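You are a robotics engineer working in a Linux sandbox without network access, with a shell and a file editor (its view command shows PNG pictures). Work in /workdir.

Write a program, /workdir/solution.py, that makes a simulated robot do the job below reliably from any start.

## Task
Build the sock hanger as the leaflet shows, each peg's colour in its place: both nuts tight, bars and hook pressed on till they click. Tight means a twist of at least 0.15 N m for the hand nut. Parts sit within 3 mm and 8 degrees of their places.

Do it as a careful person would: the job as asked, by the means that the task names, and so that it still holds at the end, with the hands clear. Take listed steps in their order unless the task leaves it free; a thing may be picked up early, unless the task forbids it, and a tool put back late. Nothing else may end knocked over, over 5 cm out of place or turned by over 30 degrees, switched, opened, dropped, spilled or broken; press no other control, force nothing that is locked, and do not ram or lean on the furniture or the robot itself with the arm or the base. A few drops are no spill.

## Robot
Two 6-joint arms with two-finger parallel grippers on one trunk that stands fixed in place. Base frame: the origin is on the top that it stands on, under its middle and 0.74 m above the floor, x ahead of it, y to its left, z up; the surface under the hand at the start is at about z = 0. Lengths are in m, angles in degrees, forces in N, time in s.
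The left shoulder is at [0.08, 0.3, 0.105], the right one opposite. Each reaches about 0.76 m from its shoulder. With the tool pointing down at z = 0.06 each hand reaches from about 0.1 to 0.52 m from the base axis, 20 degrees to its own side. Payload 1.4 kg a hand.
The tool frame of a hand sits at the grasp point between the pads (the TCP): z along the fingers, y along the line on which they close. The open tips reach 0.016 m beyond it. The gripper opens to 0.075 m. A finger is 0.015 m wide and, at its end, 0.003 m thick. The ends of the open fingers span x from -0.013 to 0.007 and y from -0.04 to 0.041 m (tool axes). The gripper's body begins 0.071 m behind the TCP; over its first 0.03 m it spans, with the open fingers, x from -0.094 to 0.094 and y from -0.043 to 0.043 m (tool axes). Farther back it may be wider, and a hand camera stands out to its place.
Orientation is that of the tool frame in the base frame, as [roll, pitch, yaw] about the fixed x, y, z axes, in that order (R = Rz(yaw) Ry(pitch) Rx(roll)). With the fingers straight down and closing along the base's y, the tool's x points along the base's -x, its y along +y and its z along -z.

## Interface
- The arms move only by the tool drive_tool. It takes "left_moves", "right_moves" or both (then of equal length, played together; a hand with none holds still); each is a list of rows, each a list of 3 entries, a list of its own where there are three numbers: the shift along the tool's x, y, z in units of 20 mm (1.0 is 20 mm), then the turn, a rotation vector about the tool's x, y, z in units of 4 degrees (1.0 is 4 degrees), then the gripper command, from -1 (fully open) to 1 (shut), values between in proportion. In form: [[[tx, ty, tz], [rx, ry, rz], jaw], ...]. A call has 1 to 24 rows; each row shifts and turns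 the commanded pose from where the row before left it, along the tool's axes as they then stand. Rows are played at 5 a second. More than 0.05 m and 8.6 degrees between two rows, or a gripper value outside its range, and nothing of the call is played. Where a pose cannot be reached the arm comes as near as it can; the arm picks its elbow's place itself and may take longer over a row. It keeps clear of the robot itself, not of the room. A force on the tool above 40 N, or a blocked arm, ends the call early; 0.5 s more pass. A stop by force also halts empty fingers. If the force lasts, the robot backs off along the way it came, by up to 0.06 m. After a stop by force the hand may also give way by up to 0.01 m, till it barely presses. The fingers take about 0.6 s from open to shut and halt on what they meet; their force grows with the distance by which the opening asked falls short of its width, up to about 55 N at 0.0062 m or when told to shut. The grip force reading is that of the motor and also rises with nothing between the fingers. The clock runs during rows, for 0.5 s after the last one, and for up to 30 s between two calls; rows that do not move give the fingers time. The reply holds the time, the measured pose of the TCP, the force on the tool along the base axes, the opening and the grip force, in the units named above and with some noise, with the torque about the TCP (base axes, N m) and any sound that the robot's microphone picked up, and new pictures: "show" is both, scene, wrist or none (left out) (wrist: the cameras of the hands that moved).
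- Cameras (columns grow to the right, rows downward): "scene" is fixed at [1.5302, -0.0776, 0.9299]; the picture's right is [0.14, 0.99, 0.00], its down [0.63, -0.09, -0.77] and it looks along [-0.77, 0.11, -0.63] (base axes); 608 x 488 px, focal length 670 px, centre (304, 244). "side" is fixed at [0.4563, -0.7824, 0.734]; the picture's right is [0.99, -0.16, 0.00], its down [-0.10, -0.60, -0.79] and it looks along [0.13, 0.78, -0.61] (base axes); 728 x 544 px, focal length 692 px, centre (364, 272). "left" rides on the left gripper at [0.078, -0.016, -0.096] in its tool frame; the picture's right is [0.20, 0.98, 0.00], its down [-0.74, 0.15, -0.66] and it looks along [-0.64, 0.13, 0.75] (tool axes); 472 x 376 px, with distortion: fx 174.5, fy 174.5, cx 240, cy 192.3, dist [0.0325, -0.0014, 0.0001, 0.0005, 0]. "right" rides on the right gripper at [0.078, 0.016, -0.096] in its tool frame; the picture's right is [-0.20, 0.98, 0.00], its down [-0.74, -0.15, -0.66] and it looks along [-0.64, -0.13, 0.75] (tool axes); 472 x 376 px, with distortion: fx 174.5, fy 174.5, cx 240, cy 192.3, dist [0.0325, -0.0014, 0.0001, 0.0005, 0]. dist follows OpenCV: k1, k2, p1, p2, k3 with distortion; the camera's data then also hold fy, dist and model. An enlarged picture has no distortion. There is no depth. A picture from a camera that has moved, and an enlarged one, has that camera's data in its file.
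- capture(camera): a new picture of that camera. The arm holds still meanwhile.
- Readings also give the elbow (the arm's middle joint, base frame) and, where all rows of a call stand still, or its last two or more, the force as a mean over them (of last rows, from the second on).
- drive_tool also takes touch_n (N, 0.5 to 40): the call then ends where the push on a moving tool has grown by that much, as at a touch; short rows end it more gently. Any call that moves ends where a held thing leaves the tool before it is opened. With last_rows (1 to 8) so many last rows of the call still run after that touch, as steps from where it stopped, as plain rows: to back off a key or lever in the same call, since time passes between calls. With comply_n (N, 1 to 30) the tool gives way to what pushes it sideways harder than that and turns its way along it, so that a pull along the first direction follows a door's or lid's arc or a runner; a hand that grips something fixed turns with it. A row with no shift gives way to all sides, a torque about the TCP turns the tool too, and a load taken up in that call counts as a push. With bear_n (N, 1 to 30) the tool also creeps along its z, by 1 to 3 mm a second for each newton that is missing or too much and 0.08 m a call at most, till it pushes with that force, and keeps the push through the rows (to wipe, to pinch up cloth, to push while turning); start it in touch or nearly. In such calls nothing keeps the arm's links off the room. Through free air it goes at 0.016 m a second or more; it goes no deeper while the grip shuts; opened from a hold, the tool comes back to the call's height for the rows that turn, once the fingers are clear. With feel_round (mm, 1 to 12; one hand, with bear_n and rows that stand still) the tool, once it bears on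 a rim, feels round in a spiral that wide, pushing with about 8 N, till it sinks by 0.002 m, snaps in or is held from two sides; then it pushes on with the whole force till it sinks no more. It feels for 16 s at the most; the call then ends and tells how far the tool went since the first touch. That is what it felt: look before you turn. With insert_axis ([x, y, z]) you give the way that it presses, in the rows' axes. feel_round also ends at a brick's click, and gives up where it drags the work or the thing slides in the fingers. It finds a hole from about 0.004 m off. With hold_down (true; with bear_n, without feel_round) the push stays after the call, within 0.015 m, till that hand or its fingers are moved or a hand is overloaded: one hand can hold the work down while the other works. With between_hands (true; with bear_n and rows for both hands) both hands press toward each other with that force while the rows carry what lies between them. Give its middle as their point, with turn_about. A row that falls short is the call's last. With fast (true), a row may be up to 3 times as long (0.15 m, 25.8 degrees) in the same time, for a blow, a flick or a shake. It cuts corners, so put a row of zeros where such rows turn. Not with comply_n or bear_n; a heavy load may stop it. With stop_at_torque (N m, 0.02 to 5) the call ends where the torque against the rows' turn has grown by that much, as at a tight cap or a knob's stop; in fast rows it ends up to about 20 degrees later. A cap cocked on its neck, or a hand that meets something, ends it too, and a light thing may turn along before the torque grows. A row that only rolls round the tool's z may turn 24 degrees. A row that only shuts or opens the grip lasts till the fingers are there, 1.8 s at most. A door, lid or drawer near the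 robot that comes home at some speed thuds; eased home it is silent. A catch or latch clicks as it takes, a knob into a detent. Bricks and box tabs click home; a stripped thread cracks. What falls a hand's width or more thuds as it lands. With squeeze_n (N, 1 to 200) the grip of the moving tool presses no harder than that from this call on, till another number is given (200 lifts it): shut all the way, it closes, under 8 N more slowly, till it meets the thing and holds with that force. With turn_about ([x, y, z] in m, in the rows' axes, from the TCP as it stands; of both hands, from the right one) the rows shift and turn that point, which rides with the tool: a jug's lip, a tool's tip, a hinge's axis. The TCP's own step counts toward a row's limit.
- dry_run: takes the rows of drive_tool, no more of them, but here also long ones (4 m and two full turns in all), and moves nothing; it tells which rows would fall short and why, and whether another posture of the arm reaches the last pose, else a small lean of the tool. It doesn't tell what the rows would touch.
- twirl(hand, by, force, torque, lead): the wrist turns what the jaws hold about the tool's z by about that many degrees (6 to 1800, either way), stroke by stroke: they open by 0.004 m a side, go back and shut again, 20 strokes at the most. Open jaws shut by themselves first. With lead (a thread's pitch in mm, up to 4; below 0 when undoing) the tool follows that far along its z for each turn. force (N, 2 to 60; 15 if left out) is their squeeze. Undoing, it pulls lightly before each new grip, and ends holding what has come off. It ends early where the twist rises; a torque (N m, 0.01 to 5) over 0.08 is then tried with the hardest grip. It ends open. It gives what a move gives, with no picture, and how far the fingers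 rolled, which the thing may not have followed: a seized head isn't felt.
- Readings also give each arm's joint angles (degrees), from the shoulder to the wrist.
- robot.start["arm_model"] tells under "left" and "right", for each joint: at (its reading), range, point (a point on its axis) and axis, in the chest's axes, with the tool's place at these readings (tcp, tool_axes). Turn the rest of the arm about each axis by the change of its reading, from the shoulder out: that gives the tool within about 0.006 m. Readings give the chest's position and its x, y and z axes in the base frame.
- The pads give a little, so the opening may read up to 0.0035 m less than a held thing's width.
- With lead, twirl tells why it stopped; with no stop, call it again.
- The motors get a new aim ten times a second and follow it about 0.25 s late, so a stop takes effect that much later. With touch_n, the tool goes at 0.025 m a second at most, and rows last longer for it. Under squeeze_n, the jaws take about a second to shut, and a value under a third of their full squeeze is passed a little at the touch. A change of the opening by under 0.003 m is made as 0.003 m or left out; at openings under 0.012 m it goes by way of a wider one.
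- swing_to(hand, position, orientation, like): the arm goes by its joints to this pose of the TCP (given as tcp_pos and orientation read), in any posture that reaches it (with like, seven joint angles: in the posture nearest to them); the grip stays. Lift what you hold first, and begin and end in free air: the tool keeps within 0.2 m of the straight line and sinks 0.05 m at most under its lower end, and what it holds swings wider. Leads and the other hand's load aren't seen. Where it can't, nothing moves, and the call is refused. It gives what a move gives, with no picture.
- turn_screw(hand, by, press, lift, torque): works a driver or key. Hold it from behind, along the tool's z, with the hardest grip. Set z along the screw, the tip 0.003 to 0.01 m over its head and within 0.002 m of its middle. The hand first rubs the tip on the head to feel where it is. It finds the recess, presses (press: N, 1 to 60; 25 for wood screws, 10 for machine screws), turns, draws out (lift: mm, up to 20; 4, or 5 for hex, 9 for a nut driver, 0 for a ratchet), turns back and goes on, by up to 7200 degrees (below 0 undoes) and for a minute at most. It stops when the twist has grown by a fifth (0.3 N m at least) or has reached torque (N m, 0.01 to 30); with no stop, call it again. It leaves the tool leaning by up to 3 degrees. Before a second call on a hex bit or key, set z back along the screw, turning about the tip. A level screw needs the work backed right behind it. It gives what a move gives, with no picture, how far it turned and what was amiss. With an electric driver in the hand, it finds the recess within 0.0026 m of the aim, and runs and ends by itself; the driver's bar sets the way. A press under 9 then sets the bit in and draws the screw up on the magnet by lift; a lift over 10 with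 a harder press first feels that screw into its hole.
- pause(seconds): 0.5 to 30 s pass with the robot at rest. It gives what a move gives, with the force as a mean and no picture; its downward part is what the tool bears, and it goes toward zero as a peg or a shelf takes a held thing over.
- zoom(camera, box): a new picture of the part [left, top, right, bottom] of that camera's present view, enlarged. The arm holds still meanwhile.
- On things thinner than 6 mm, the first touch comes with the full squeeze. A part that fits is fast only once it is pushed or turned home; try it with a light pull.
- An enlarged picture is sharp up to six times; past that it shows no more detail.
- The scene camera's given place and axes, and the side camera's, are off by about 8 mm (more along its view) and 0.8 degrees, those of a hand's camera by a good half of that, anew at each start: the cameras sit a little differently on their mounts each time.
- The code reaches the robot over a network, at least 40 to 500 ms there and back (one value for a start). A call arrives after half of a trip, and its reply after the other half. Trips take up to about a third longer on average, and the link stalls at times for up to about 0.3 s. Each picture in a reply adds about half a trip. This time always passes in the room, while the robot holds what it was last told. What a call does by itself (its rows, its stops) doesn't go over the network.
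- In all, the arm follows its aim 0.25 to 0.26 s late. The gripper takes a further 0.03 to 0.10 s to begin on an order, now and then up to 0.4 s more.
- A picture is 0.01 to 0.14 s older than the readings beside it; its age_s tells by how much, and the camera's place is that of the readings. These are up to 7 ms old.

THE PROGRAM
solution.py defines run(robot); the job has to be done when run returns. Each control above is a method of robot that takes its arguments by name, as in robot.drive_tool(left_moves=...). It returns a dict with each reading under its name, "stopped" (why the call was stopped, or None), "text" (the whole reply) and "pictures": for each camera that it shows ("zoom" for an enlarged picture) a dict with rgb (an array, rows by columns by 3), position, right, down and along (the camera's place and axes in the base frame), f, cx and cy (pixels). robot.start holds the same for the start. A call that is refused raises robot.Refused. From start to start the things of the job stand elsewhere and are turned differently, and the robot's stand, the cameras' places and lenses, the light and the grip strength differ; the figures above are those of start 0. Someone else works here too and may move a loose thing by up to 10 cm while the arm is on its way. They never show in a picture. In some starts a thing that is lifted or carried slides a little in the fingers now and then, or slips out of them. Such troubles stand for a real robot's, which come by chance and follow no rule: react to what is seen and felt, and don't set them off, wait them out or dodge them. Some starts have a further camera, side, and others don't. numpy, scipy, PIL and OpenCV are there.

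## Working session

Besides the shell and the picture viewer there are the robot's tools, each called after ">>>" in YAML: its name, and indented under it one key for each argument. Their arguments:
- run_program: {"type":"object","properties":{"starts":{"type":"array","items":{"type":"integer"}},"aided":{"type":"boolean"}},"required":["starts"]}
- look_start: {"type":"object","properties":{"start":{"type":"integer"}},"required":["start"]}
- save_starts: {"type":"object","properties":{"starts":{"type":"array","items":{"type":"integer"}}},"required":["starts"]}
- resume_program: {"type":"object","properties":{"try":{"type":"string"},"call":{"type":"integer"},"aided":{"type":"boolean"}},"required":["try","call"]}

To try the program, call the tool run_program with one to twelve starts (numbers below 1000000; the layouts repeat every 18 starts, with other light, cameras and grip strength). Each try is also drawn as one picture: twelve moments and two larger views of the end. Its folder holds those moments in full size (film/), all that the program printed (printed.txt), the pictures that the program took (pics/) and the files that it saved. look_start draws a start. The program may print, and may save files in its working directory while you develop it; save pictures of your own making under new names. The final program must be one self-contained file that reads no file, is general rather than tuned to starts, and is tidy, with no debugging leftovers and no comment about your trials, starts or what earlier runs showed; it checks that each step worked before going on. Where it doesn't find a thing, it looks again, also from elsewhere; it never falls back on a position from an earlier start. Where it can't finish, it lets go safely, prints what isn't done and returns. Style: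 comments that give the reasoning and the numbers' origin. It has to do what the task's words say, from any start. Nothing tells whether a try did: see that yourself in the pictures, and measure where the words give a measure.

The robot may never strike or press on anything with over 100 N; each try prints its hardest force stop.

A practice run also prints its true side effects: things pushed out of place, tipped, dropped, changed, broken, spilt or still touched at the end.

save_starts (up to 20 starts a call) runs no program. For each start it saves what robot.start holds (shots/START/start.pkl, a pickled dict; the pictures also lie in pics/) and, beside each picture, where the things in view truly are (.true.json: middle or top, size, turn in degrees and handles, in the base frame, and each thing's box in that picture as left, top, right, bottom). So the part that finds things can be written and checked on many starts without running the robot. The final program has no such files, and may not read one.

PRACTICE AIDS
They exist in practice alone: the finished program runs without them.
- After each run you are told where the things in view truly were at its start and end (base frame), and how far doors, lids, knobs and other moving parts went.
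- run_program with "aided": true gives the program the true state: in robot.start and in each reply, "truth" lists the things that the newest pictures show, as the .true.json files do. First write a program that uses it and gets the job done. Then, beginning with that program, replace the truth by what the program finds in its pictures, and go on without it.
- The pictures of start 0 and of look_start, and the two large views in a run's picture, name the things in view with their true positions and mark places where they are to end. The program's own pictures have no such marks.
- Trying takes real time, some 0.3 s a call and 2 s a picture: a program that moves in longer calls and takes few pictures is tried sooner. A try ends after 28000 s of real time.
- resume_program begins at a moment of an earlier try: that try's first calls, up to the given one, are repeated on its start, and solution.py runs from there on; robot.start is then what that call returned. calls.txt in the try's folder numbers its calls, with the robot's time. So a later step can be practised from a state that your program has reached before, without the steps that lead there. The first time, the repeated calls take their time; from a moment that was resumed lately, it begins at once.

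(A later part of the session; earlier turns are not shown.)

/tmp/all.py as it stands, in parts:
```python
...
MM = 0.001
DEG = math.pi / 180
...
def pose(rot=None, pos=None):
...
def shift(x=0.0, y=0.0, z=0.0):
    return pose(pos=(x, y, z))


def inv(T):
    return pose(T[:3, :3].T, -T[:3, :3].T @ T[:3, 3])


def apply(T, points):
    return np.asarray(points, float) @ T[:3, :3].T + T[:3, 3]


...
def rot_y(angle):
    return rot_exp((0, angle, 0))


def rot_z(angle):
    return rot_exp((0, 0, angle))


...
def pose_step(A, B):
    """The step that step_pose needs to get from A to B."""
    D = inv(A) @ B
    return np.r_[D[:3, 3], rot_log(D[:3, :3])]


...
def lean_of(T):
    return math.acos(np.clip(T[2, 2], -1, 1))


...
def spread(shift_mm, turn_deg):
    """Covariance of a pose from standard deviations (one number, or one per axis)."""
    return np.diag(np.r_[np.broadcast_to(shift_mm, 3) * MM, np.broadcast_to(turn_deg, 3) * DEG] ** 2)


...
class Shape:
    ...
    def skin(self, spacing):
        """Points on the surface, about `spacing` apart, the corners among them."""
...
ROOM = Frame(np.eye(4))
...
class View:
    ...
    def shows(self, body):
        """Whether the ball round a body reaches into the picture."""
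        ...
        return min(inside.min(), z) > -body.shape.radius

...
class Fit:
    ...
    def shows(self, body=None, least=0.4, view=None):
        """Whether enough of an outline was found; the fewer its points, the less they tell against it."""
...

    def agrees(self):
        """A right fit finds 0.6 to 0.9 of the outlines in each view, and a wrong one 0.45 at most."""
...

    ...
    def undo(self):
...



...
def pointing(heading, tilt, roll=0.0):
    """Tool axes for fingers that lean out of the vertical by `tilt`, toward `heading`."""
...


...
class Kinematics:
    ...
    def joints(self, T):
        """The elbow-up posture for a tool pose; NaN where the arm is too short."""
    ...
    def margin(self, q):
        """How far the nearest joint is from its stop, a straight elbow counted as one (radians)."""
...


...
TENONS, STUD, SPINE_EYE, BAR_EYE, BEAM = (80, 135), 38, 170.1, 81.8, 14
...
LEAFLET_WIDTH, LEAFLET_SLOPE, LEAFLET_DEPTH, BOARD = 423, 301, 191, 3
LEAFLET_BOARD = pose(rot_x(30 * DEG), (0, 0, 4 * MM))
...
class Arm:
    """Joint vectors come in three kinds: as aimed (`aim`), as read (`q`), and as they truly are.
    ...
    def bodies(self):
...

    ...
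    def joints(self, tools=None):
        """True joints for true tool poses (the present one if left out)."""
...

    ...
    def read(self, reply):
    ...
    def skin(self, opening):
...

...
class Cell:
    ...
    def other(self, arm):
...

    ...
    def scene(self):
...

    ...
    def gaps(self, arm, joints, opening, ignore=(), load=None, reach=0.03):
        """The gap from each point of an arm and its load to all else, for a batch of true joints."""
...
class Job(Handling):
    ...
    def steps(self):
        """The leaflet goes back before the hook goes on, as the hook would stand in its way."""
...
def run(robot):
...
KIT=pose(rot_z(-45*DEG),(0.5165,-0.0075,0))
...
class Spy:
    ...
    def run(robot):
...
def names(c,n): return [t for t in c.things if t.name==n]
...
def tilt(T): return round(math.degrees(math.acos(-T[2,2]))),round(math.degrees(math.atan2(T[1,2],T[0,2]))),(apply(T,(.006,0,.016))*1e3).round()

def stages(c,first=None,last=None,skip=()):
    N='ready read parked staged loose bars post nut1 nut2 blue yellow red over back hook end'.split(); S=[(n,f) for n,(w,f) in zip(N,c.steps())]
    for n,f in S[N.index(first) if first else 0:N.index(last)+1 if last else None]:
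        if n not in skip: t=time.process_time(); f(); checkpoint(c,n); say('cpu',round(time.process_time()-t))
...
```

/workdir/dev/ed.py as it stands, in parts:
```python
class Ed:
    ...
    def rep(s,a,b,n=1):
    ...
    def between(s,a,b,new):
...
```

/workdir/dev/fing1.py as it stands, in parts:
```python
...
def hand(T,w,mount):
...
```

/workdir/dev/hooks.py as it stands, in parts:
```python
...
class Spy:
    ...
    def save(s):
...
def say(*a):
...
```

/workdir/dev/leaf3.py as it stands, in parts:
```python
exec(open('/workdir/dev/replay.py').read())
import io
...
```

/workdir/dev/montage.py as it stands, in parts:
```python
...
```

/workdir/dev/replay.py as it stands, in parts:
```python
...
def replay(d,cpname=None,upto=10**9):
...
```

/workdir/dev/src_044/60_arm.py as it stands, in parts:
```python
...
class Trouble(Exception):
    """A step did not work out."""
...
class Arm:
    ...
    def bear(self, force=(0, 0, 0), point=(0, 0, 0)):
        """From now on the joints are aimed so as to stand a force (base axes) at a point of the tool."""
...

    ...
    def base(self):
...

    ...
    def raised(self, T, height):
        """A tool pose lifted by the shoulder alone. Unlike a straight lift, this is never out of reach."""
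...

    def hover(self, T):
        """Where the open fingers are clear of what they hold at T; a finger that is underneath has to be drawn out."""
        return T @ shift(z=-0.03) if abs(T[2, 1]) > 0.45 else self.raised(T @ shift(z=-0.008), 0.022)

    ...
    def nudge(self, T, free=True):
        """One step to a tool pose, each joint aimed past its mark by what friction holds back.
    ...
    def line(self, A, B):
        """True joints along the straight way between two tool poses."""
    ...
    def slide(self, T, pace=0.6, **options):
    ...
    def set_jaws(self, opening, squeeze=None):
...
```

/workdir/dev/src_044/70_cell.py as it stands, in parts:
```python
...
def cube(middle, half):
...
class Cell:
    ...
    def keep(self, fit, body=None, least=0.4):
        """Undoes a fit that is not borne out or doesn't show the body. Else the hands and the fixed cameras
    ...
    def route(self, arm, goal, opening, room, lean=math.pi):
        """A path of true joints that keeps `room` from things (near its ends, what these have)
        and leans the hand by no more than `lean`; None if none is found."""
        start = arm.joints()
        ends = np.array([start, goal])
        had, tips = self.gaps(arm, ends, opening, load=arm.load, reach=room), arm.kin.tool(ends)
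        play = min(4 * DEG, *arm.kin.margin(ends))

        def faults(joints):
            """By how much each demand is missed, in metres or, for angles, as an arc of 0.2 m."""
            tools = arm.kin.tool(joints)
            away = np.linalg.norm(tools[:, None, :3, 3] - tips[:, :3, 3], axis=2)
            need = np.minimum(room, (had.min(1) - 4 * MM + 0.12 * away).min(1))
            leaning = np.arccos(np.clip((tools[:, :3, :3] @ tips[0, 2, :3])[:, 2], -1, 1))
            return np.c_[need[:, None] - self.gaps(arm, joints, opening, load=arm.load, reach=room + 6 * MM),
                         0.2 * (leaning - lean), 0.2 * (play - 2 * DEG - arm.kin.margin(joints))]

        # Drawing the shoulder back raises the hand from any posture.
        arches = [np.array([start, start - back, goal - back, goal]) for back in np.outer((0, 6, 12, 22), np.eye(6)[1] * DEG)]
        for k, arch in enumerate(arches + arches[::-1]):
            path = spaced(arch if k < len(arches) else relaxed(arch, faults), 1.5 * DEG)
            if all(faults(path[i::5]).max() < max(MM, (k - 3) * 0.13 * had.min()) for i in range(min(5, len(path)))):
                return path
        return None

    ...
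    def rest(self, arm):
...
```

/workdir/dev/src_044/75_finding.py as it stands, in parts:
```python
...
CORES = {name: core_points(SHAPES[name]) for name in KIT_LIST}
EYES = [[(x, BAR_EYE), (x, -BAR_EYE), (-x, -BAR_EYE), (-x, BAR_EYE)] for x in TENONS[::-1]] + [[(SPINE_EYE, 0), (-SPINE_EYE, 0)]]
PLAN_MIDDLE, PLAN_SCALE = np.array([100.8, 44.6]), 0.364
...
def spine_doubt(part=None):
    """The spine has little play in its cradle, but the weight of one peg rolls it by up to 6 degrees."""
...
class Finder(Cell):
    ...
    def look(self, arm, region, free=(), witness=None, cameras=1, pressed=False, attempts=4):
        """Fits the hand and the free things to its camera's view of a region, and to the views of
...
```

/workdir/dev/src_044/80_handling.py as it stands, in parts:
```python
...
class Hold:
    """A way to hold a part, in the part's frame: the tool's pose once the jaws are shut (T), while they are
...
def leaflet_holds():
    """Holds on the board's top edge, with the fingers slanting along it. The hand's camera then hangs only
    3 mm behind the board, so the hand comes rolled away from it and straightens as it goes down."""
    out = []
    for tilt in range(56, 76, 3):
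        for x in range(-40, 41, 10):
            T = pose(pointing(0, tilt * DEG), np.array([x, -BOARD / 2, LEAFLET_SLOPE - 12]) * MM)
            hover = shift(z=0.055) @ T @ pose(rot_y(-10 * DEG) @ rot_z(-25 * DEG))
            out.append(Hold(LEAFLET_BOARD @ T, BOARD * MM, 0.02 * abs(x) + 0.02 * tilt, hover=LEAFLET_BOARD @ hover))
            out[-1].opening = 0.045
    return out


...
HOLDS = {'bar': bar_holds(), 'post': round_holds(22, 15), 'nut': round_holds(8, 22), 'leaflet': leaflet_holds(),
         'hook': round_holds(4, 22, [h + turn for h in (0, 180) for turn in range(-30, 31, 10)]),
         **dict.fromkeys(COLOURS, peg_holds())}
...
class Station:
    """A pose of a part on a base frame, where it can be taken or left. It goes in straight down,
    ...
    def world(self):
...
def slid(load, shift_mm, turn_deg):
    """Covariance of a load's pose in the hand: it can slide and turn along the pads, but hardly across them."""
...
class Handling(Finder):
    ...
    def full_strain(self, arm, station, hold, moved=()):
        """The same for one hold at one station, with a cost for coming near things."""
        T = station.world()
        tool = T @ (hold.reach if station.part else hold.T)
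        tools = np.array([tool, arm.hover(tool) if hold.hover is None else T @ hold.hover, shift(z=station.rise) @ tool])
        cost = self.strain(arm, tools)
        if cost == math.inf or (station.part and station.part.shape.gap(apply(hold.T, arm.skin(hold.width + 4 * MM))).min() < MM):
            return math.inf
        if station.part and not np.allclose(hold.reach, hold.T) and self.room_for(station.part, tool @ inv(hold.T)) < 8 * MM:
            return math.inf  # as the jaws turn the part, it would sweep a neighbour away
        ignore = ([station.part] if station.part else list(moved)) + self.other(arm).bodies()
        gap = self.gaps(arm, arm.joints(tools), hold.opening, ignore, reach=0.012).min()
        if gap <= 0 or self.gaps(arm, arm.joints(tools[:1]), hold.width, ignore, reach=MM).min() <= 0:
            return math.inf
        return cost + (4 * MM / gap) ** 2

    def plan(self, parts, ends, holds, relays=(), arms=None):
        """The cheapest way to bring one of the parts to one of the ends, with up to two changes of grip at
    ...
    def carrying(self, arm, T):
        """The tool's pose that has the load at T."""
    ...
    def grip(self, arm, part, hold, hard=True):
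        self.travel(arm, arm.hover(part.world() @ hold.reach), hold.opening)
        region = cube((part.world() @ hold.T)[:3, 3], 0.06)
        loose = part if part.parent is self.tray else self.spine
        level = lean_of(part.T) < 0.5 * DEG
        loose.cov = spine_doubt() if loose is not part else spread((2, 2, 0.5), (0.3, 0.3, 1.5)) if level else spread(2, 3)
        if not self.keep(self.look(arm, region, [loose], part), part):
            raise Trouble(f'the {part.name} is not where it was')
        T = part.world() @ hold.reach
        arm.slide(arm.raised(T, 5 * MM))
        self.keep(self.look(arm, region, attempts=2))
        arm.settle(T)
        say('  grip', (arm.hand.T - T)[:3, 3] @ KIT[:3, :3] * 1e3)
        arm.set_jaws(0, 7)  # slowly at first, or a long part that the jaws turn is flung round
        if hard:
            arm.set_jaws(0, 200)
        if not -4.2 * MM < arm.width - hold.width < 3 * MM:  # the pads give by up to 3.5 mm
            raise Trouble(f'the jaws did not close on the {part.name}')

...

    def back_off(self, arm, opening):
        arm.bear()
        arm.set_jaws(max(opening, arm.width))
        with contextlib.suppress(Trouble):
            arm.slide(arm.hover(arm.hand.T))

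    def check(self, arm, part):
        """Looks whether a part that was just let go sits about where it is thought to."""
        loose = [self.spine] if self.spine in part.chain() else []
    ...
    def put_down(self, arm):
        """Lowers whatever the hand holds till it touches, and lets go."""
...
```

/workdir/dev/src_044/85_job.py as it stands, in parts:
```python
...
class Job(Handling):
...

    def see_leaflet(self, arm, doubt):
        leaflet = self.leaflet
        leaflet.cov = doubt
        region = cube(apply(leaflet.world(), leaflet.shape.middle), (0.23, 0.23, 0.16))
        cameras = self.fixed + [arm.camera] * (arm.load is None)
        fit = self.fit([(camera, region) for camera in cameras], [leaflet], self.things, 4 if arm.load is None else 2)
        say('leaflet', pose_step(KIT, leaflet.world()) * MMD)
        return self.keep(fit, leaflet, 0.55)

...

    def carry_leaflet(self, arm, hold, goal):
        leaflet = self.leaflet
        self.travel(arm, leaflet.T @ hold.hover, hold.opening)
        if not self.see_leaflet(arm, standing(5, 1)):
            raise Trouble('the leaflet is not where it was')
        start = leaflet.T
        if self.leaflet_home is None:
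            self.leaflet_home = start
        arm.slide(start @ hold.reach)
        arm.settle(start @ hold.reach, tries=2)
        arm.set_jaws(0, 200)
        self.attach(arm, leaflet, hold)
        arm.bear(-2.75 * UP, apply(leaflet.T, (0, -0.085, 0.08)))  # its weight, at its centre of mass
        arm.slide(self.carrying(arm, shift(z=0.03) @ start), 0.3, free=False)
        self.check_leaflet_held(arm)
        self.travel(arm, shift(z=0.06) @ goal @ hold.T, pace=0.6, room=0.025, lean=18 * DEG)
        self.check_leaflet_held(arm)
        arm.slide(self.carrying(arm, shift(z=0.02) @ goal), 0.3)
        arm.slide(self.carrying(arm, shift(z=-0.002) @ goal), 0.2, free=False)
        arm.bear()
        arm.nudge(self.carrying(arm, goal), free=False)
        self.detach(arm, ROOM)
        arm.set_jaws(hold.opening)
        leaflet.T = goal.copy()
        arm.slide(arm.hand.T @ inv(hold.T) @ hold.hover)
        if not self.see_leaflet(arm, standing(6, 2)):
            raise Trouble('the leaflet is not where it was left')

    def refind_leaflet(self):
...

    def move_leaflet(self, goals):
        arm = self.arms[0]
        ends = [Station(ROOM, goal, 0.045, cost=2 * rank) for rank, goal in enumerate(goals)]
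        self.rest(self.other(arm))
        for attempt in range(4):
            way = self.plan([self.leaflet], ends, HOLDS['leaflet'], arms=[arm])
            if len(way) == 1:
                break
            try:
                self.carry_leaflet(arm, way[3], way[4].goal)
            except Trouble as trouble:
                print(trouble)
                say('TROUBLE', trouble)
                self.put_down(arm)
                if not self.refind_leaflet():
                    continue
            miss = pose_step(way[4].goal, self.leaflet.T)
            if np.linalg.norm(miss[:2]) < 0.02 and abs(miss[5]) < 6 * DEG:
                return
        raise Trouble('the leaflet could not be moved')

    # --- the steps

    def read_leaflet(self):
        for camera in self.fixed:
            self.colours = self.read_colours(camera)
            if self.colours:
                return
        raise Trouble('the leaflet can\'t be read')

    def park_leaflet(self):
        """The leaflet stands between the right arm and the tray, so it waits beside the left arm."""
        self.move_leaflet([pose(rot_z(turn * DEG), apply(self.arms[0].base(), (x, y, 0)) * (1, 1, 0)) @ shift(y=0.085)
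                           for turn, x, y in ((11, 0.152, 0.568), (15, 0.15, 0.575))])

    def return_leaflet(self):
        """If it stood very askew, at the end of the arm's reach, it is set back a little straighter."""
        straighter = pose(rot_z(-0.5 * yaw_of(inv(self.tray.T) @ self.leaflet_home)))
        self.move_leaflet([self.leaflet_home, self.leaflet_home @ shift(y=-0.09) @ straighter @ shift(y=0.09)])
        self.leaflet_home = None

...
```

View /workdir/view/m68.png

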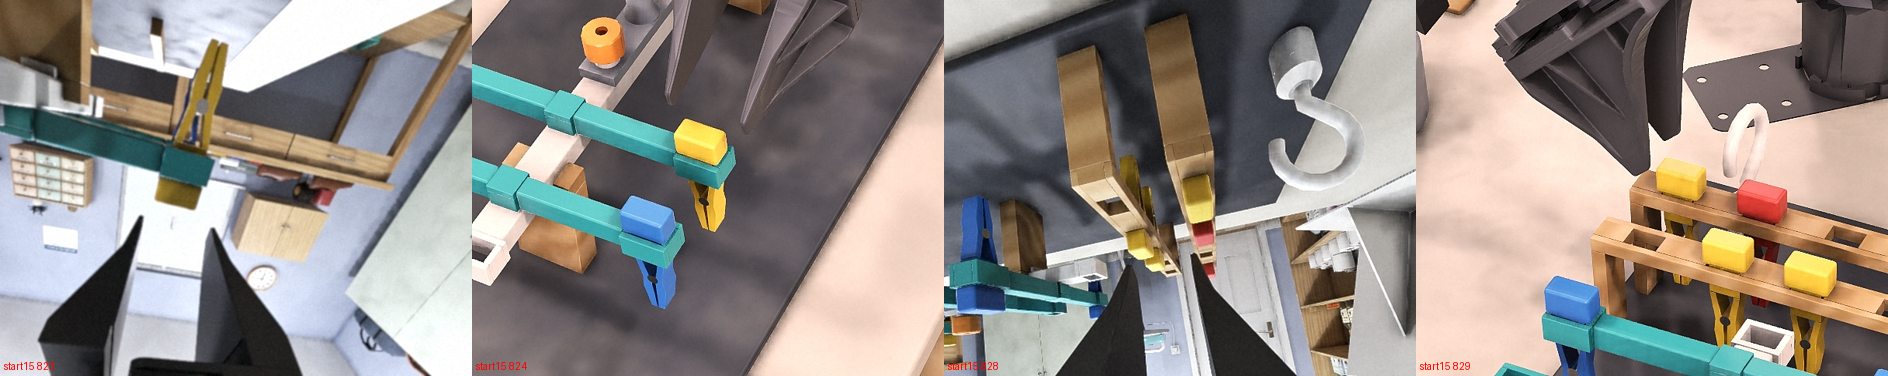

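```bash
cd /workdir && export OMP_NUM_THREADS=1 OPENBLAS_NUM_THREADS=1 && cat > dev/tight.py <<'E'
"""tight.py FIRST_CP run...: replays and lists moves in which the hand's body, camera or links pass within 4 mm of something (by the model)."""
exec(open('/workdir/dev/replay.py').read())
import io
orig=Arm.follow; origswing=Arm.swing
def note(arm,path):
    n=len(arm.palm_skin); m=len(arm.skin(arm.width))
    g=c.gaps(arm,path,arm.width,c.other(arm).bodies(),reach=0.01)
    g[:,n:m]=1
    if g.min()<0.004:
        i,j=np.unravel_index(g.argmin(),g.shape)
        who_=[b.name for b in c.things if b is not arm.load and c.gaps(arm,path[i:i+1],arm.width,[x for x in c.scene() if x is not b],reach=0.01)[0,j]<g.min()+1e-6]
        key=(arm.side,'link' if j>=m else 'cam' if arm.palm_skin[j][0]>0.03 else 'palm',tuple(set(who_)),tuple(int(round(v/40)*40) for v in pose_step(KIT,arm.hand.T)[:2]*1e3))
        rec.setdefault(key,[]).append((round(g.min()*1e3,1),arm.robot.n,tilt(inv(KIT)@arm.hand.T)[:2]))
def follow(arm,path,*a,**k):
    note(arm,path); return orig(arm,path,*a,**k)
def swing(arm,aim):
    r=origswing(arm,aim); note(arm,arm.joints()[None]); return r
Arm.follow=follow; Arm.swing=swing
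for RUN in sys.argv[2:]:
    rec={}; c=replay(RUN,sys.argv[1]); names='ready read parked staged loose bars post nut1 nut2 blue yellow red over back hook end'.split()
    try:
        with contextlib.redirect_stdout(io.StringIO()):
            for _,f in c.steps()[names.index(sys.argv[1])+1:]: f()
    except BaseException as e: print(RUN,repr(e)[:80])
    for k,v in rec.items(): print(RUN[4:],*k,len(v),*min(v),flush=True)
E
(python3 dev/tight.py nut2 044_start{1,2,3,5,8} > /tmp/l1.txt 2>&1 &  python3 dev/tight.py nut2 044_start{9,10,13,14,15,17} > /tmp/l2.txt 2>&1; wait); cat /tmp/l1.txt /tmp/l2.txt | cut -c1-150; grep -h "plan yellow.*\[8[0-9]*\.0, 8\|plan yellow.*\[7[0-9]\.0, 8" runs/044_*/trace.txt | cut -c1-220
```

```text
start1 left cam ('post', 'leaflet', 'hook', 'blue', 'nut', 'spine', 'tray', 'bar', 'yellow', 'red') (-280, 40) 2 0.7 888 (80, 1)
start1 left cam ('leaflet',) (-600, 120) 1 3.1 1087 (80, 62)
start1 left palm ('leaflet',) (-80, -320) 1 -0.9 1103 (70, 16)
044_start2 End('diverged at 889: logged drive_tool None, asked swing_to None')
start2 left cam ('bar',) (80, 80) 3 1.7 796 (76, 0)
start2 left cam ('bar',) (40, 80) 1 2.6 801 (77, 0)
044_start3 End('diverged at 845: logged drive_tool None, asked swing_to None')
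044_start5 End('diverged at 874: logged drive_tool None, asked swing_to None')
start5 left cam ('bar',) (80, 80) 1 1.3 782 (77, 0)
044_start8 End('diverged at 781: logged drive_tool None, asked swing_to None')
start9 left cam ('tray', 'bar', 'red', 'yellow', 'post', 'hook', 'blue', 'spine', 'leaflet', 'nut') (-280, 40) 3 2.0 768 (80, 0)
start9 left cam ('leaflet',) (-600, 120) 1 3.6 930 (77, 65)
start9 left cam ('leaflet',) (-80, -320) 1 2.9 945 (68, 4)
start10 left cam ('bar',) (80, 80) 2 0.6 801 (78, 0)
start10 right cam ('yellow',) (-80, 80) 2 -3.0 881 (52, 92)
start10 left cam ('leaflet',) (-560, 120) 1 3.5 948 (78, 63)
start10 left cam ('leaflet',) (-600, 120) 1 3.2 950 (69, 69)
start10 left cam ('leaflet',) (-80, -320) 1 1.4 962 (69, 7)
start13 left cam ('tray', 'bar', 'red', 'yellow', 'post', 'hook', 'blue', 'spine', 'leaflet', 'nut') (-280, 0) 2 1.6 727 (80, -7)
start13 left cam ('tray', 'bar', 'red', 'yellow', 'post', 'hook', 'blue', 'spine', 'leaflet', 'nut') (-280, 40) 2 1.6 834 (80, -1)
start13 right cam ('yellow',) (-80, 80) 2 0.9 927 (51, 89)
start13 left cam ('leaflet',) (-600, 120) 1 3.8 993 (77, 64)
start13 left cam ('leaflet',) (-80, -320) 1 1.6 1008 (68, 9)
start14 left cam ('bar',) (80, 80) 3 1.8 780 (76, 0)
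start14 right cam ('yellow',) (-80, 80) 2 1.2 867 (51, 89)
start14 left cam ('leaflet',) (-560, 120) 1 2.6 933 (82, 60)
start14 left palm ('leaflet',) (-600, 160) 1 1.3 935 (73, 66)
start14 left cam ('leaflet',) (-600, 160) 1 1.6 936 (74, 66)
start14 left cam ('leaflet',) (-40, -320) 1 0.7 949 (73, 16)
start15 left cam ('bar',) (80, 80) 4 -3.2 821 (75, -2)
start15 left cam ('leaflet',) (-600, 120) 2 2.9 971 (80, 62)
start15 left cam ('leaflet',) (-80, -320) 1 3.1 987 (71, 11)
start17 left cam ('tray', 'bar', 'red', 'yellow', 'post', 'hook', 'blue', 'spine', 'leaflet', 'nut') (-280, 40) 4 1.2 856 (80, -1)
start17 left cam ('bar',) (80, 80) 2 3.0 873 (77, 1)
start17 left cam ('leaflet',) (-600, 120) 3 2.9 1017 (80, 63)
start17 left cam ('leaflet',) (-40, -320) 1 1.8 1033 (70, 6)
[882 1389s] plan yellow 7.0 210 [('left', [-272.0, 46.0, 76.0], (80, -1), 141), ('left', [81.0, 81.0, 106.0], (79, -1), 65)]
[778 1089s] plan yellow 7.0 267 [('left', [-272.0, 46.0, 76.0], (77, 0), 138), ('left', [80.0, 81.0, 106.0], (77, -1), 67)]
[828 1264s] plan yellow 6.9 275 [('left', [-272.0, 46.0, 76.0], (80, -1), 140), ('left', [80.0, 82.0, 108.0], (80, -1), 62)]
[760 1089s] plan yellow 7.6 236 [('left', [-272.0, 46.0, 76.0], (77, -1), 139), ('left', [80.0, 84.0, 98.0], (76, -4), 68)]
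[798 1196s] plan yellow 7.1 288 [('left', [-272.0, 46.0, 76.0], (77, -1), 138), ('left', [80.0, 81.0, 106.0], (77, -1), 62)]
[850 1296s] plan yellow 7.0 303 [('left', [-272.0, 46.0, 76.0], (80, -1), 141), ('left', [79.0, 83.0, 105.0], (80, -1), 69)]
[773 1136s] plan yellow 7.3 293 [('left', [-272.0, 46.0, 76.0], (77, 1), 139), ('left', [80.0, 81.0, 106.0], (76, 0), 64)]
[835 1177s] plan yellow 6.6 287 [('right', [-272.0, -92.0, 76.0], (59, 89), 98), ('right', [79.0, 80.0, 128.0], (60, 89), 41)]
[760 1067s] plan yellow 6.8 277 [('left', [-272.0, 46.0, 76.0], (77, -1), 138), ('left', [80.0, 81.0, 108.0], (77, -1), 66)]
[772 1241s] plan yellow 6.7 321 [('right', [-272.0, -92.0, 76.0], (59, 89), 97), ('right', [79.0, 81.0, 127.0], (59, 89), 40)]
[762 1442s] plan yellow 7.1 283 [('left', [-272.0, 46.0, 76.0], (80, -1), 142), ('left', [79.0, 82.0, 106.0], (80, -1), 68)]
```

```bash
cd /workdir && for s in 1 2 3 5 8 9 10 13 14 15 17; do echo "s$s: $(grep -h "\] plan" runs/044_start$s/trace.txt | grep -v leaflet | python3 -c "
import sys,re
out=[]
for l in sys.stdin:
    m=re.match(r'\S+ \S+ plan (\w+) (\S+) \d+ (.*)',l); legs=eval(m[3].replace('np.float64','').replace('np.int64',''))
    e=legs[1]
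    if float(m[2])>4.5 and m[1] not in ('bar',): out.append('%s%s %.0f %s(%d,%d,%d)t%d/c%d'%(m[1][:3],'*'*(len(legs)>2),float(m[2]),e[0][0].upper(),*e[1],e[2][0],e[3]))
print(' '.join(out))")"; done; for s in 1 2 3 5 8 9 10 13 14 15 17; do echo -n "s$s pecks per insertion: "; awk '/\] plan /{if(n)printf "%s%d ",w,n; n=0; w=substr($4,1,1)} / over /{n++} END{print w n}' runs/044_start$s/trace.txt; done
```

```text
s1: blu 9 L(135,81,107)t77/c37 yel 7 L(81,81,106)t79/c65 yel 6 L(-80,78,116)t44/c59 red 6 R(170,1,93)t59/c30 red 6 R(169,0,92)t62/c40
s2: blu 9 L(135,80,107)t73/c34 yel 7 L(80,81,106)t76/c64 yel 5 L(-80,82,107)t43/c59 red 5 R(-172,-2,94)t59/c81 hoo* 7 L(-340,-20,8)t35/c124
s3: blu 10 L(135,81,107)t78/c32 yel 7 R(79,80,128)t60/c41
s5: blu 8 L(136,82,108)t74/c37 yel 7 L(80,81,108)t77/c66 yel 6 L(-81,82,106)t41/c56
s8: blu 8 L(134,81,106)t74/c39 yel 7 R(79,81,127)t59/c40 red 5 R(-170,-1,93)t60/c84
s9: blu 8 L(135,81,106)t74/c35 yel 7 L(79,82,106)t80/c68 yel 6 L(-79,82,106)t41/c54
s10: blu 8 L(134,81,107)t73/c40 yel 7 L(80,81,106)t77/c67
s13: blu 9 L(134,82,108)t80/c38 yel 7 L(80,82,108)t80/c62
s14: blu 7 L(135,81,105)t72/c40 yel 8 L(80,84,98)t76/c68
s15: blu 9 L(134,81,106)t76/c39 yel 7 L(80,81,106)t77/c62 yel 5 L(-80,82,107)t39/c56
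s17: blu 8 L(134,81,107)t75/c38 yel 7 L(79,83,105)t80/c69
s1 pecks per insertion: b1 b1 b1 b1 p1 n2 n1 b1 b2 b1 b2 y1 y1 y1 y2 r1 r1 h1
s2 pecks per insertion: b1 b1 b2 b1 p1 n2 n1 b1 b1 b1 b2 y1 y1 y1 y1 r1 r1 h1
s3 pecks per insertion: b1 b1 b1 b2 p1 n1 n1 b1 b2 b1 b2 y1 y1 y1 y1 r1 r1 l0
s5 pecks per insertion: b1 b1 b1 b1 p1 n2 n1 b2 b1 b1 b1 y1 y1 y1 y1 r1 r1 h1
s8 pecks per insertion: b1 b1 b1 b1 p1 n1 n1 b1 b2 b1 b1 y1 y1 y1 y1 r1 r1 h1
s9 pecks per insertion: b1 b1 b1 b1 p1 n1 n2 b2 b1 b1 b2 y1 y1 y1 y1 r1 r1 h1
s10 pecks per insertion: b1 b1 b1 b2 p1 n1 n1 b1 b1 b1 b1 y1 y1 y1 y1 r1 r1 h1
s13 pecks per insertion: b2 b1 b1 b3 p1 n1 n2 b1 b1 b1 b1 y1 y1 y1 y1 r1 r1 h1
s14 pecks per insertion: b1 b1 b3 b1 p1 n2 n1 b1 b1 b1 b1 y1 y2 y1 y1 r1 r1 h1
s15 pecks per insertion: b1 b1 b2 b1 p1 n2 n1 b1 b1 b1 b1 y1 y1 y1 y1 r1 r1 h1
s17 pecks per insertion: b1 b1 b3 b1 p1 n1 n1 b1 b1 b1 b1 y1 y1 y1 y1 r1 r1 h1
```

```bash
cd /workdir
python3 - <<'E'
import sys; sys.path.insert(0,'/workdir/dev')
from ed import Ed
e=Ed('src/85_job.py')
e.between("    def see_leaflet(self, arm, doubt):","    def carry_leaflet(",'''    def fit_leaflet(self, cameras, doubt):
        self.leaflet.cov = doubt
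        region = cube(apply(self.leaflet.world(), self.leaflet.shape.middle), (0.23, 0.23, 0.16))
        fit = self.fit([(camera, region) for camera in cameras], [self.leaflet], self.things, 2)
        say('leaflet', pose_step(KIT, self.leaflet.world()) * MMD)
        return fit

    def see_leaflet(self, arm, doubt):
        """The hand's camera is so near the board that its view may not fit; then the fixed ones have to do."""
        return any(self.keep(self.fit_leaflet(cameras, doubt), self.leaflet, 0.55)
                   for cameras in (self.fixed + [arm.camera], self.fixed))

    def check_leaflet_held(self, arm):
        """The board is too thin for the jaws' reading to tell, and it may slide in them. The views can't
        tell that from an error of the arm, so the arm isn't calibrated by them."""
        for doubt in (slid(self.leaflet, 6, 5) + spread(3, 1), spread(20, 8)):
            fit = self.fit_leaflet(self.fixed, doubt)
            T = self.leaflet.world()
            fit.undo()
            if fit.agrees() and fit.shows(self.leaflet, 0.55) and T[2, 3] > 0.008:
                self.leaflet.T = inv(arm.hand.T) @ T
                return
        raise Trouble('the leaflet is not seen in the hand')

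''')
e.rep('''        arm.slide(self.carrying(arm, shift(z=-0.002) @ goal), 0.2, free=False)
        arm.bear()
        arm.nudge(self.carrying(arm, goal), free=False)
''','''        arm.slide(self.carrying(arm, shift(z=-0.006) @ goal), 0.2, free=False)
        arm.bear()
        arm.nudge(arm.hand.T, free=False)  # so that the hand doesn't sink on as it opens
''')
e.between("    def move_leaflet(self, goals):","    # --- the steps",'''    def parking(self):
        """Places on the table's corner beside the left arm, with the leaflet's centre of mass 5 cm inside the edges."""
        return [pose(rot_z(turn * DEG), apply(self.arms[0].base(), (x, y, 0)) * (1, 1, 0)) @ shift(y=0.085)
                for turn, x, y in ((11, 0.152, 0.568), (15, 0.15, 0.575))]

    def move_leaflet(self, goals):
        arm = self.arms[0]
        ends, relays = ([Station(ROOM, T, 0.045, cost=2 * rank) for rank, T in enumerate(Ts)] for Ts in (goals, self.parking()))
        self.rest(self.other(arm))
        for attempt in range(6):
            way = self.plan([self.leaflet], ends, HOLDS['leaflet'], arms=[arm])
            if len(way) == 1:
                way = self.plan([self.leaflet], ends, HOLDS['leaflet'], relays, [arm])
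            if len(way) == 1:
                break
            *_, hold, end = way
            try:
                self.carry_leaflet(arm, hold, end.goal)
            except Trouble as trouble:
                print(trouble)
                say('TROUBLE', trouble)
                self.put_down(arm)
                if not self.refind_leaflet():
                    continue
            miss = pose_step(end.goal, self.leaflet.T)
            if end in ends and np.linalg.norm(miss[:2]) < 0.02 and abs(miss[5]) < 6 * DEG:
                return
        raise Trouble('the leaflet could not be moved')

''')
e.between("        self.move_leaflet([pose(rot_z(turn * DEG), apply(self.arms[0].base()","    def return_leaflet",'''        self.move_leaflet(self.parking())

''')
e.save()
e=Ed('src/80_handling.py')
e.rep('''    for tilt in range(56, 76, 3):
        for x in range(-40, 41, 10):
            T = pose(pointing(0, tilt * DEG), np.array([x, -BOARD / 2, LEAFLET_SLOPE - 12]) * MM)
            hover = shift(z=0.055) @ T @ pose(rot_y(-10 * DEG) @ rot_z(-25 * DEG))
            out.append(Hold(LEAFLET_BOARD @ T, BOARD * MM, 0.02 * abs(x) + 0.02 * tilt, hover=LEAFLET_BOARD @ hover))
            out[-1].opening = 0.045
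''','''    for tilt, x in itertools.product(range(38, 76, 3), range(-40, 71, 10)):
        T = pose(pointing(0, tilt * DEG), np.array([x, -BOARD / 2, LEAFLET_SLOPE - 12]) * MM)
        hover = shift(z=0.055) @ T @ pose(rot_y(-10 * DEG) @ rot_z(-25 * DEG))
        cost = 0.02 * abs(x) + 0.02 * abs(tilt - 56) + 0.2 * max(0, x - 40)  # held far off its middle, it may swing
        out.append(Hold(LEAFLET_BOARD @ T, BOARD * MM, cost, hover=LEAFLET_BOARD @ hover))
        out[-1].opening = 0.045
''')
e.rep('''        loose = part if part.parent is self.tray else self.spine
        level = lean_of(part.T) < 0.5 * DEG
        loose.cov = spine_doubt() if loose is not part else spread((2, 2, 0.5), (0.3, 0.3, 1.5)) if level else spread(2, 3)
        if not self.keep(self.look(arm, region, [loose], part), part):
''','''        if part.parent is self.tray:
            free, part.cov = [part], spread((2, 2, 0.5), (0.3, 0.3, 1.5)) if lean_of(part.T) < 0.5 * DEG else spread(2, 3)
        else:  # a bar that is not yet pressed home can turn by some 3 degrees on its tenon
            free, part.cov, self.spine.cov = [part, self.spine], spread((0.3, 0.3, 0.8), (1, 1, 2)), spine_doubt()
        if not self.keep(self.look(arm, region, free, part), part):
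''')
e.rep('''        gap = self.gaps(arm, arm.joints(tools), hold.opening, ignore, reach=0.012).min()
        if gap <= 0 or self.gaps(arm, arm.joints(tools[:1]), hold.width, ignore, reach=MM).min() <= 0:
            return math.inf
        return cost + (4 * MM / gap) ** 2
''','''        gaps = self.gaps(arm, arm.joints(tools), hold.opening, ignore, reach=0.015).min(0)
        if gaps.min() <= 0 or self.gaps(arm, arm.joints(tools[:1]), hold.width, ignore, reach=MM).min() <= 0:
            return math.inf
        # The hand's body and camera, far from the TCP, stray more than the fingers do.
        return cost + max(4 * MM / gaps.min(), 7 * MM / gaps[:len(arm.palm_skin)].min()) ** 2
''')
e.rep('''        arm.set_jaws(max(opening, arm.width))
        with contextlib.suppress(Trouble):
            arm.slide(arm.hover(arm.hand.T))
''','''        arm.set_jaws(max(opening, arm.width))
        ways = [arm.hover(arm.hand.T, back * MM) for back in (8, 3, -2, -7)]
        gaps = [self.gaps(arm, arm.line(arm.hand.T, T)[1:], arm.width, reach=6 * MM).min() for T in ways]
        with contextlib.suppress(Trouble):
            arm.slide(ways[np.argmax(np.array(gaps) - 0.3 * MM * np.arange(len(ways)))])
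''')
e.rep('''    def back_off(self, arm, opening):
''','''    def back_off(self, arm, opening):
        """Opens and rises; drawing back too, unless the hand's camera would then catch on something."""
''')
e.save()
e=Ed('src/60_arm.py')
e.rep("def hover(self, T):","def hover(self, T, back=8 * MM):")
e.rep("self.raised(T @ shift(z=-0.008), 0.022)","self.raised(T @ shift(z=-back), 0.022)")
e.save()
e=Ed('src/70_cell.py')
e.rep('''            return np.c_[need[:, None] - self.gaps(''','''            return np.c_[np.maximum(need[:, None], least) - self.gaps(''')
e.rep('''        play = min(4 * DEG, *arm.kin.margin(ends))
''','''        least, play = np.minimum(had.min(0) - MM, 4 * MM), min(4 * DEG, *arm.kin.margin(ends))
''')
e.rep("max(MM, (k - 3) * 0.13 * had.min())","max(MM, (k - 3) * max(1.2 * MM, 0.13 * had.min()))")
e.save()
e=Ed('src/75_finding.py')
e.rep("EYES = [[(x, BAR_EYE), (x, -BAR_EYE), (-x, -BAR_EYE), (-x, BAR_EYE)] for x in TENONS[::-1]]","EYES = [[(x, BAR_EYE), (x, -BAR_EYE), (-x, BAR_EYE), (-x, -BAR_EYE)] for x in TENONS[::-1]]")
e.save()
E
cat dev/mock.py | head -70; cat dev/hooks.py
```

```text
"""Kinematic stand-in for the robot: catches Python errors and joint limits before a real run."""
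import pickle,sys,os,numpy as np,time
src=open('solution.py').read(); G={}; exec(compile(src,'solution.py','exec'),G); globals().update({k:v for k,v in G.items() if not k.startswith('__')})
class Mock:
    class Refused(Exception): pass
    def __init__(s,n=1):
        s.start=pickle.load(open(f'shots/{n}/start.pkl','rb')); s.t=0; s.n=0; s.pics=0; s.w={'left':.075,'right':.075}
        s.T={h:pose(Rotation.from_euler('xyz',s.start[h+'_orientation'],degrees=True).as_matrix(),s.start[h+'_tcp_pos']) for h in ('left','right')}
        s.K={h:Kinematics(s.start['arm_model'][h],s.start['chest position']) for h in s.T}
        s.mount={h:inv(s.T[h])@camera_pose(s.start['pictures'][h]) for h in s.T}
        s.q={h:s.K[h].joints(s.T[h]) for h in s.T}
    def adopt(s,c):
        for a in c.arms: s.q[a.side]=a.q.copy(); s.T[a.side]=a.kin.tool(a.q if a.aim is None else a.aim); s.w[a.side]=a.width
    def track(s,h):
        c=s.K[h].joints(s.T[h]); assert np.all(np.isfinite(c)); s.q[h]=np.clip(s.q[h],c-Arm.LAG[1],c-Arm.LAG[0])
    def reply(s,show=()):
        r={k:v for k,v in s.start.items() if k not in('pictures','arm_model')}; r['time']=s.t; s.n+=1; r['pictures']={}; R={}; r['text']=''; r.update({'heard':'snap'} if any(a.outer[0][2]>9 for a in getattr(Spy.me.cell,'arms',[])) else {})
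        for h in s.T:
            R[h]=T=s.K[h].tool(s.q[h]); r[h+'_grip_width']=s.w[h]
            r[h+'_tcp_pos']=T[:3,3].tolist(); r[h+'_orientation']=Rotation.from_matrix(T[:3,:3]).as_euler('xyz',degrees=True).tolist(); r[h+'_joint angles']=s.K[h].to_reading(s.q[h])
        for c in show:
            p=dict(s.start['pictures'][c]); s.pics+=1; p['rgb']=p['rgb']*0+100
            if c in s.T:
                E=R[c]@s.mount[c]; p.update(position=E[:3,3],right=E[:3,0],down=E[:3,1],along=E[:3,2])
            r['pictures'][c]=p
        return r
    def drive_tool(s,left_moves=None,right_moves=None,show=None,**kw):
        for h,rows in (('left',left_moves),('right',right_moves)):
            if rows is None: continue
            assert 1<=len(rows)<=24
            k=3 if kw.get('fast') else 1
            for t,w,j in rows:
                assert np.linalg.norm(t)*.02<=.05*k and np.linalg.norm(w)*4<=8.6*k and -1<=j<=1,(t,w,j)
                s.T[h]=step_pose(s.T[h],np.r_[np.array(t)*.02,np.array(w)*4*DEG]); assert s.K[h].margin(s.K[h].joints(s.T[h]))>-.2; s.track(h); s.w[h]=(1-j)/2*.075
            n=len(rows); c=Spy.me.cell
            if c is not None:
                a=c.arms[h=='right']; P=apply(a.hand.T,np.c_[np.full(200,.003),np.linspace(-.02,.02,200),np.full(200,.007)])
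                for t in c.things:
                    if t.name not in('tray','spine'):
                        i=np.nonzero(t.shape.gap(apply(inv(t.world()),P))<.006)[0]
                        if len(i): s.w[h]=max(s.w[h],getattr(c,'expect',0) -(.0017 if t.name!='leaflet' else 0))
        s.t+=.2*n+.7; return s.reply([h for h,m in (('left',left_moves),('right',right_moves)) if m] if show=='wrist' else ())
    def swing_to(s,hand,position,orientation,like=None):
        s.T[hand]=pose(Rotation.from_euler('xyz',orientation,degrees=True).as_matrix(),position); s.t+=1; s.track(hand); return s.reply()
    def pause(s,seconds): s.t+=seconds; return s.reply()
    def capture(s,camera): return s.reply([camera])
    def zoom(s,camera,box):
        r=s.reply([camera]); s.t+=.2; return {'stopped':None,'text':'','pictures':{'zoom':r['pictures'][camera]}}
_g=Handling.grip
def _grip(self,arm,part,hold,*a,**k):
    self.expect=hold.width; return _g(self,arm,part,hold,*a,**k)
Handling.grip=_grip
_t=Handling.turn
def _turn(self,arm,tools,sq,pace,**k):
    self.expect=.022; t,s=_t(self,arm,tools,sq,pace,**k); return t,bool(k)
Handling.turn=_turn
_ml=Job.move_leaflet
def _mv(self,*a): self.expect=.003; return _ml(self,*a)
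Job.move_leaflet=_mv
# blank pictures: fits change nothing and claim success
_real=Fit.search
Fit.search=lambda self,scale:(_real(self,scale) if self.views[0].rgb.std()>1 else 0)
_sup=Fit.support
Fit.support=lambda self,body=None,view=None:(_sup(self,body,view) if self.views[0].rgb.std()>1 else (1.,200))
m=Mock(int(sys.argv[1]) if len(sys.argv)>1 else 1); os.chdir('/tmp'); t0=time.time(); run(m); print('mock ok: calls',m.n,'pictures',m.pics,'time',round(m.t),'cpu',round(time.time()-t0,1))


# ================= DEV HOOKS =================
import pickle,time,traceback
np.set_printoptions(precision=2,suppress=True,linewidth=190)
LOG=[]; FITS=[]; MMD=np.array([1e3]*3+[1/DEG]*3)
KIT=pose(rot_z(-45*DEG),(0.5165,-0.0075,0))
def at(u,v,z,a=0): return KIT@pose(rot_z(a*DEG),np.array([u,v,z])*MM)
def kp(u,v,z,heading,tilt,roll=0): return KIT@pose(pointing(heading*DEG,tilt*DEG,roll*DEG),np.array([u,v,z])*MM)
class Spy:
    me=None
    def __init__(s,robot): s.r=robot; s.start=robot.start; s.Refused=robot.Refused; s.n=0; s.t=robot.start.get('time',0); s.note={}; Spy.me=s; s.cell=None
    def __getattr__(s,name):
        if name.startswith('__'): raise AttributeError(name)
        f=getattr(s.r,name)
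        def g(**kw):
            r=f(**kw); s.n+=1; s.t=r.get('time',s.t)
            rec={k:v for k,v in r.items() if k!='pictures'}
            rec['pictures']={c:{k:v for k,v in p.items() if k!='rgb'} for c,p in (r.get('pictures') or {}).items()}
            for p in (r.get('pictures') or {}).values(): p['call']=s.n
            LOG.append((s.n,name,kw,rec,dict(s.note,wall=time.time())))
            if r.get('stopped'): say('STOPPED',name,r['stopped'])
            extra=[k for k in r if k not in KNOWN and name!='zoom']
            extra=[k for k in extra if not k.startswith('stop')]
            if extra: say('EXTRA',{k:r[k] for k in extra})
            return r
        return g
    def save(s):
        pickle.dump(({k:v for k,v in s.start.items() if k!='pictures'},LOG,FITS),open('log.pkl','wb'))
KNOWN={'stopped','text','time','pictures','chest position','chest axes','truth'}|{h+'_'+k for h in('left','right') for k in('tcp_pos','orientation','wrist_force','wrist_torque','grip_width','grasp_force','joint angles','elbow','mean force')}|{h+" joints allow a turn about the tool's z of" for h in('left','right')}
LINES=[]
def say(*a):
    LINES.append(f'[{Spy.me.n} {Spy.me.t:.0f}s] '+' '.join(str(x) for x in a))
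_vinit=View.__init__
def _vi(self,picture,eye):
    _vinit(self,picture,eye); self.call=picture.get('call',0); self.pic={k:v for k,v in picture.items() if k!='rgb'}
View.__init__=_vi
_solve=Fit.solve
def _fs(self,tries=1):
    t=time.process_time(); _solve(self,tries)
    FITS.append(dict(n=Spy.me.n,views=[(v.call,v.pic,v.eye.world()) for v in self.views],bodies=[(b.name,b.world(),b in self.bodies,b in self.free) for b in self.scene],
        sup={(v.call,self.scene.index(b)):(float(h.mean()) if len(h) else 0,len(h)) for (v,b),h in self.matched.items()},free=[(f.name,f.world(),np.sqrt(np.diag(self.cov_of(f)))) for f in self.free],strayed=self.strayed(),
        arms={a.side:(a.q.copy(),a.hand.T.copy(),a.camera.frame.T.copy(),a.width) for a in Spy.me.cell.arms} if Spy.me.cell else {},cpu=time.process_time()-t,note=dict(Spy.me.note)))
    st=self.strayed().reshape(-1,6)*MMD
    say('fit',len(FITS)-1,'%.2f/%d'%self.support()+('' if self.agrees() else ' BAD'+str([round(self.support(None,v)[0],2) for v in self.views]))+(' x%d'%tries if tries>1 else ''),' '.join(f'{f.name or "cam"}:{np.linalg.norm(x[:3]):.1f},{np.linalg.norm(x[3:]):.1f}'+('(%.2f/%d)'%self.support(f) if f.shape is not None else '') for f,x in zip(self.free,st)),'cpu%.1f'%FITS[-1]['cpu'])
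    return self
Fit.solve=_fs
def guarded(fn,tail=25):
    def run(robot):
        rb=Spy(robot)
        try: fn(rb)
        except Exception: say(traceback.format_exc()[-900:])
        finally:
            rb.save(); open('trace.txt','w').write('\n'.join(LINES)+'\n'); print('\n'.join(LINES[-tail:] if tail else [l for l in LINES if '] fit ' not in l][-12:]))
    return run
ROW=[['blue','yellow','yellow','blue','blue'],['yellow','red','blue','yellow','red']]
def known_survey(rb):
    c=TOP()(rb); rb.cell=c
    c.tray=c.add('tray',KIT.copy()); c.spine=c.add('spine',at(0,0,88))
    for i in range(4): c.add('bar',at(222.7+41*i,0,20))
    for r in (0,1):
        for i in range(5): c.add(ROW[r][i],at(RACK_ROWS[r],46*(i-2),76))
    c.add('nut',at(30,100,8)); c.add('nut',at(-30,100,8)); c.add('post',at(-335.3,55,8,90)); c.add('hook',at(-335.2,-85,8))
    for t in c.things[1:]: t.T=inv(KIT)@t.T; t.parent=c.tray
    V=[View(rb.start['pictures'][k.name],k.frame) for k in c.fixed]; refs=list(c.things)
    c.leaflet=L=c.add('leaflet',at(-74,-173,0)); L.cov=spread((12,8,.01),(.01,.01,5))
    for v in V: c.keep(Fit([v],refs,c.scene(),[v.eye]).solve())
    best=None
    for a in (-8,-4,0,4,8):
        for u in (-60,-75,-90):
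            L.T=at(u,-175,0,a); L.cov=spread((6,6,.01),(.01,.01,2)); f=Fit(V,[L],c.scene(),[L]); _solve(f); s=f.support()[0]
            if best is None or s>best[0]: best=(s,L.T)
    L.T=best[1]; say('leaflet',round(best[0],2),pose_step(KIT,L.T)*MMD)
    return c
def who(c,a,q,w,load=None):
    S=c.scene(); g0=c.gaps(a,q[None],w,ignore=S,load=load,reach=.03).min(); out={'own':round(g0*1e3,1)} if g0<.0299 else {}
    for b in S:
        g=c.gaps(a,q[None],w,ignore=[x for x in S if x is not b],load=load,reach=.03).min()
        if g<g0-1e-6: out[b.name+str(S.index(b))]=round(g*1e3,1)
    return {k:float(v) for k,v in out.items()}
_route=Cell.route
def _rt(self,arm,goal,opening,*a):
    t=time.process_time()
    try:
        r=_route(self,arm,goal,opening,*a)
        for q in (arm.joints(),goal) if r is None else (): say('noroute',q/DEG,who(self,arm,q,opening,arm.load))
        return r
    finally:
        if time.process_time()-t>2: say('route cpu %.1f'%(time.process_time()-t))
Cell.route=_rt
import io,base64,zlib
def _shared():
    d={'shape:'+k:v for k,v in SHAPES.items()}; d.update({'fs%d'%k:v for k,v in FINGER_SHAPES.items()}); d.update({'ls%d'%k:v for k,v in enumerate(LINK_SHAPES)})
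    d.update(foot=FOOT_SHAPE,trunk=TRUNK_SHAPE,robot=Spy.me,room=ROOM,unknown=UNKNOWN_SHAPE); d.update({'cls:'+k:v for k,v in globals().items() if isinstance(v,type) and v.__module__==Cell.__module__}); return d
def checkpoint(c,name):
    ids={id(v):k for k,v in _shared().items()}
    class P(pickle.Pickler):
        def persistent_id(s,o): return ids.get(id(o))
    f=io.BytesIO(); P(f,4).dump((Spy.me.n,c)); open(f'cp_{name}.pkl','wb').write(zlib.compress(f.getvalue())); say('checkpoint',name)
def restore(rb):
    sh=_shared()
    class U(pickle.Unpickler):
        def persistent_load(s,k): return sh[k]
    rb.n,c=U(io.BytesIO(zlib.decompress(base64.b64decode(CHECKPOINT)))).load(); rb.cell=c
    for a in c.arms:
        if len(a.errors)==24:
            C=np.diag(np.r_[np.zeros(18),(.5*a.SLACK_SIZE)**2,np.zeros(6)]); ix=np.r_[0:18,24:30]; C[np.ix_(ix,ix)]=a.cov; a.cov=C; a.errors=np.r_[a.errors[:18],a.SLACK_SIZE,a.errors[18:]]; a.slack=np.zeros(6)
    c.__class__=TOP()
    for t in c.things[1:]:
        if t.parent is None: t.parent=ROOM
    c.tray.parent=ROOM; c.arms[1].kin.low[0]=-48*DEG
    if not hasattr(c,'leaflet_home'): c.leaflet_home=None
    c.missed=[]
    if not hasattr(c,'fast'): c.fast=set(); c.colours=COLOURS
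    if not hasattr(c,'ends'): c.ends={t:[Station(t.parent,pose(rot_z(k*math.pi),t.T[:3,3]*(1,1,t.name!='bar')),.01,.003) for k in (0,1)] for t in c.things if t.parent not in (ROOM,c.tray)}
    for a in c.arms:
        a.held=getattr(a,'held',0); a.extremes=np.concatenate([a.palm.shape.solids[0].corners[4:], a.palm.shape.solids[-1].corners[::2]])
        if not hasattr(a,'first_cov'): a.first_cov=np.diag(a.ERROR_SIZES**2)
        if not hasattr(a,'lag_var'): a.lag,a.lag_var,a.seen_at,a.strayed=a.LAG.copy(),np.tile(0.3*a.BAND,(2,1))**2,a.q,0.0
    if type(rb.r).__name__=='Mock': rb.r.adopt(c)
    return c
def TOP(): return globals().get('Job') or Handling
def names(c,n): return [t for t in c.things if t.name==n]
def truth(rb,name):
    for e in LOG[::-1]:
        if 'truth' in e[3]: return [t for t in e[3]['truth'] if name in str(t.get('name'))]

def tilt(T): return round(math.degrees(math.acos(-T[2,2]))),round(math.degrees(math.atan2(T[1,2],T[0,2]))),(apply(T,(.006,0,.016))*1e3).round()

def stages(c,first=None,last=None,skip=()):
    N='ready read parked staged loose bars post nut1 nut2 blue yellow red over back hook end'.split(); S=[(n,f) for n,(w,f) in zip(N,c.steps())]
    for n,f in S[N.index(first) if first else 0:N.index(last)+1 if last else None]:
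        if n not in skip: t=time.process_time(); f(); checkpoint(c,n); say('cpu',round(time.process_time()-t))
HM=[]
```

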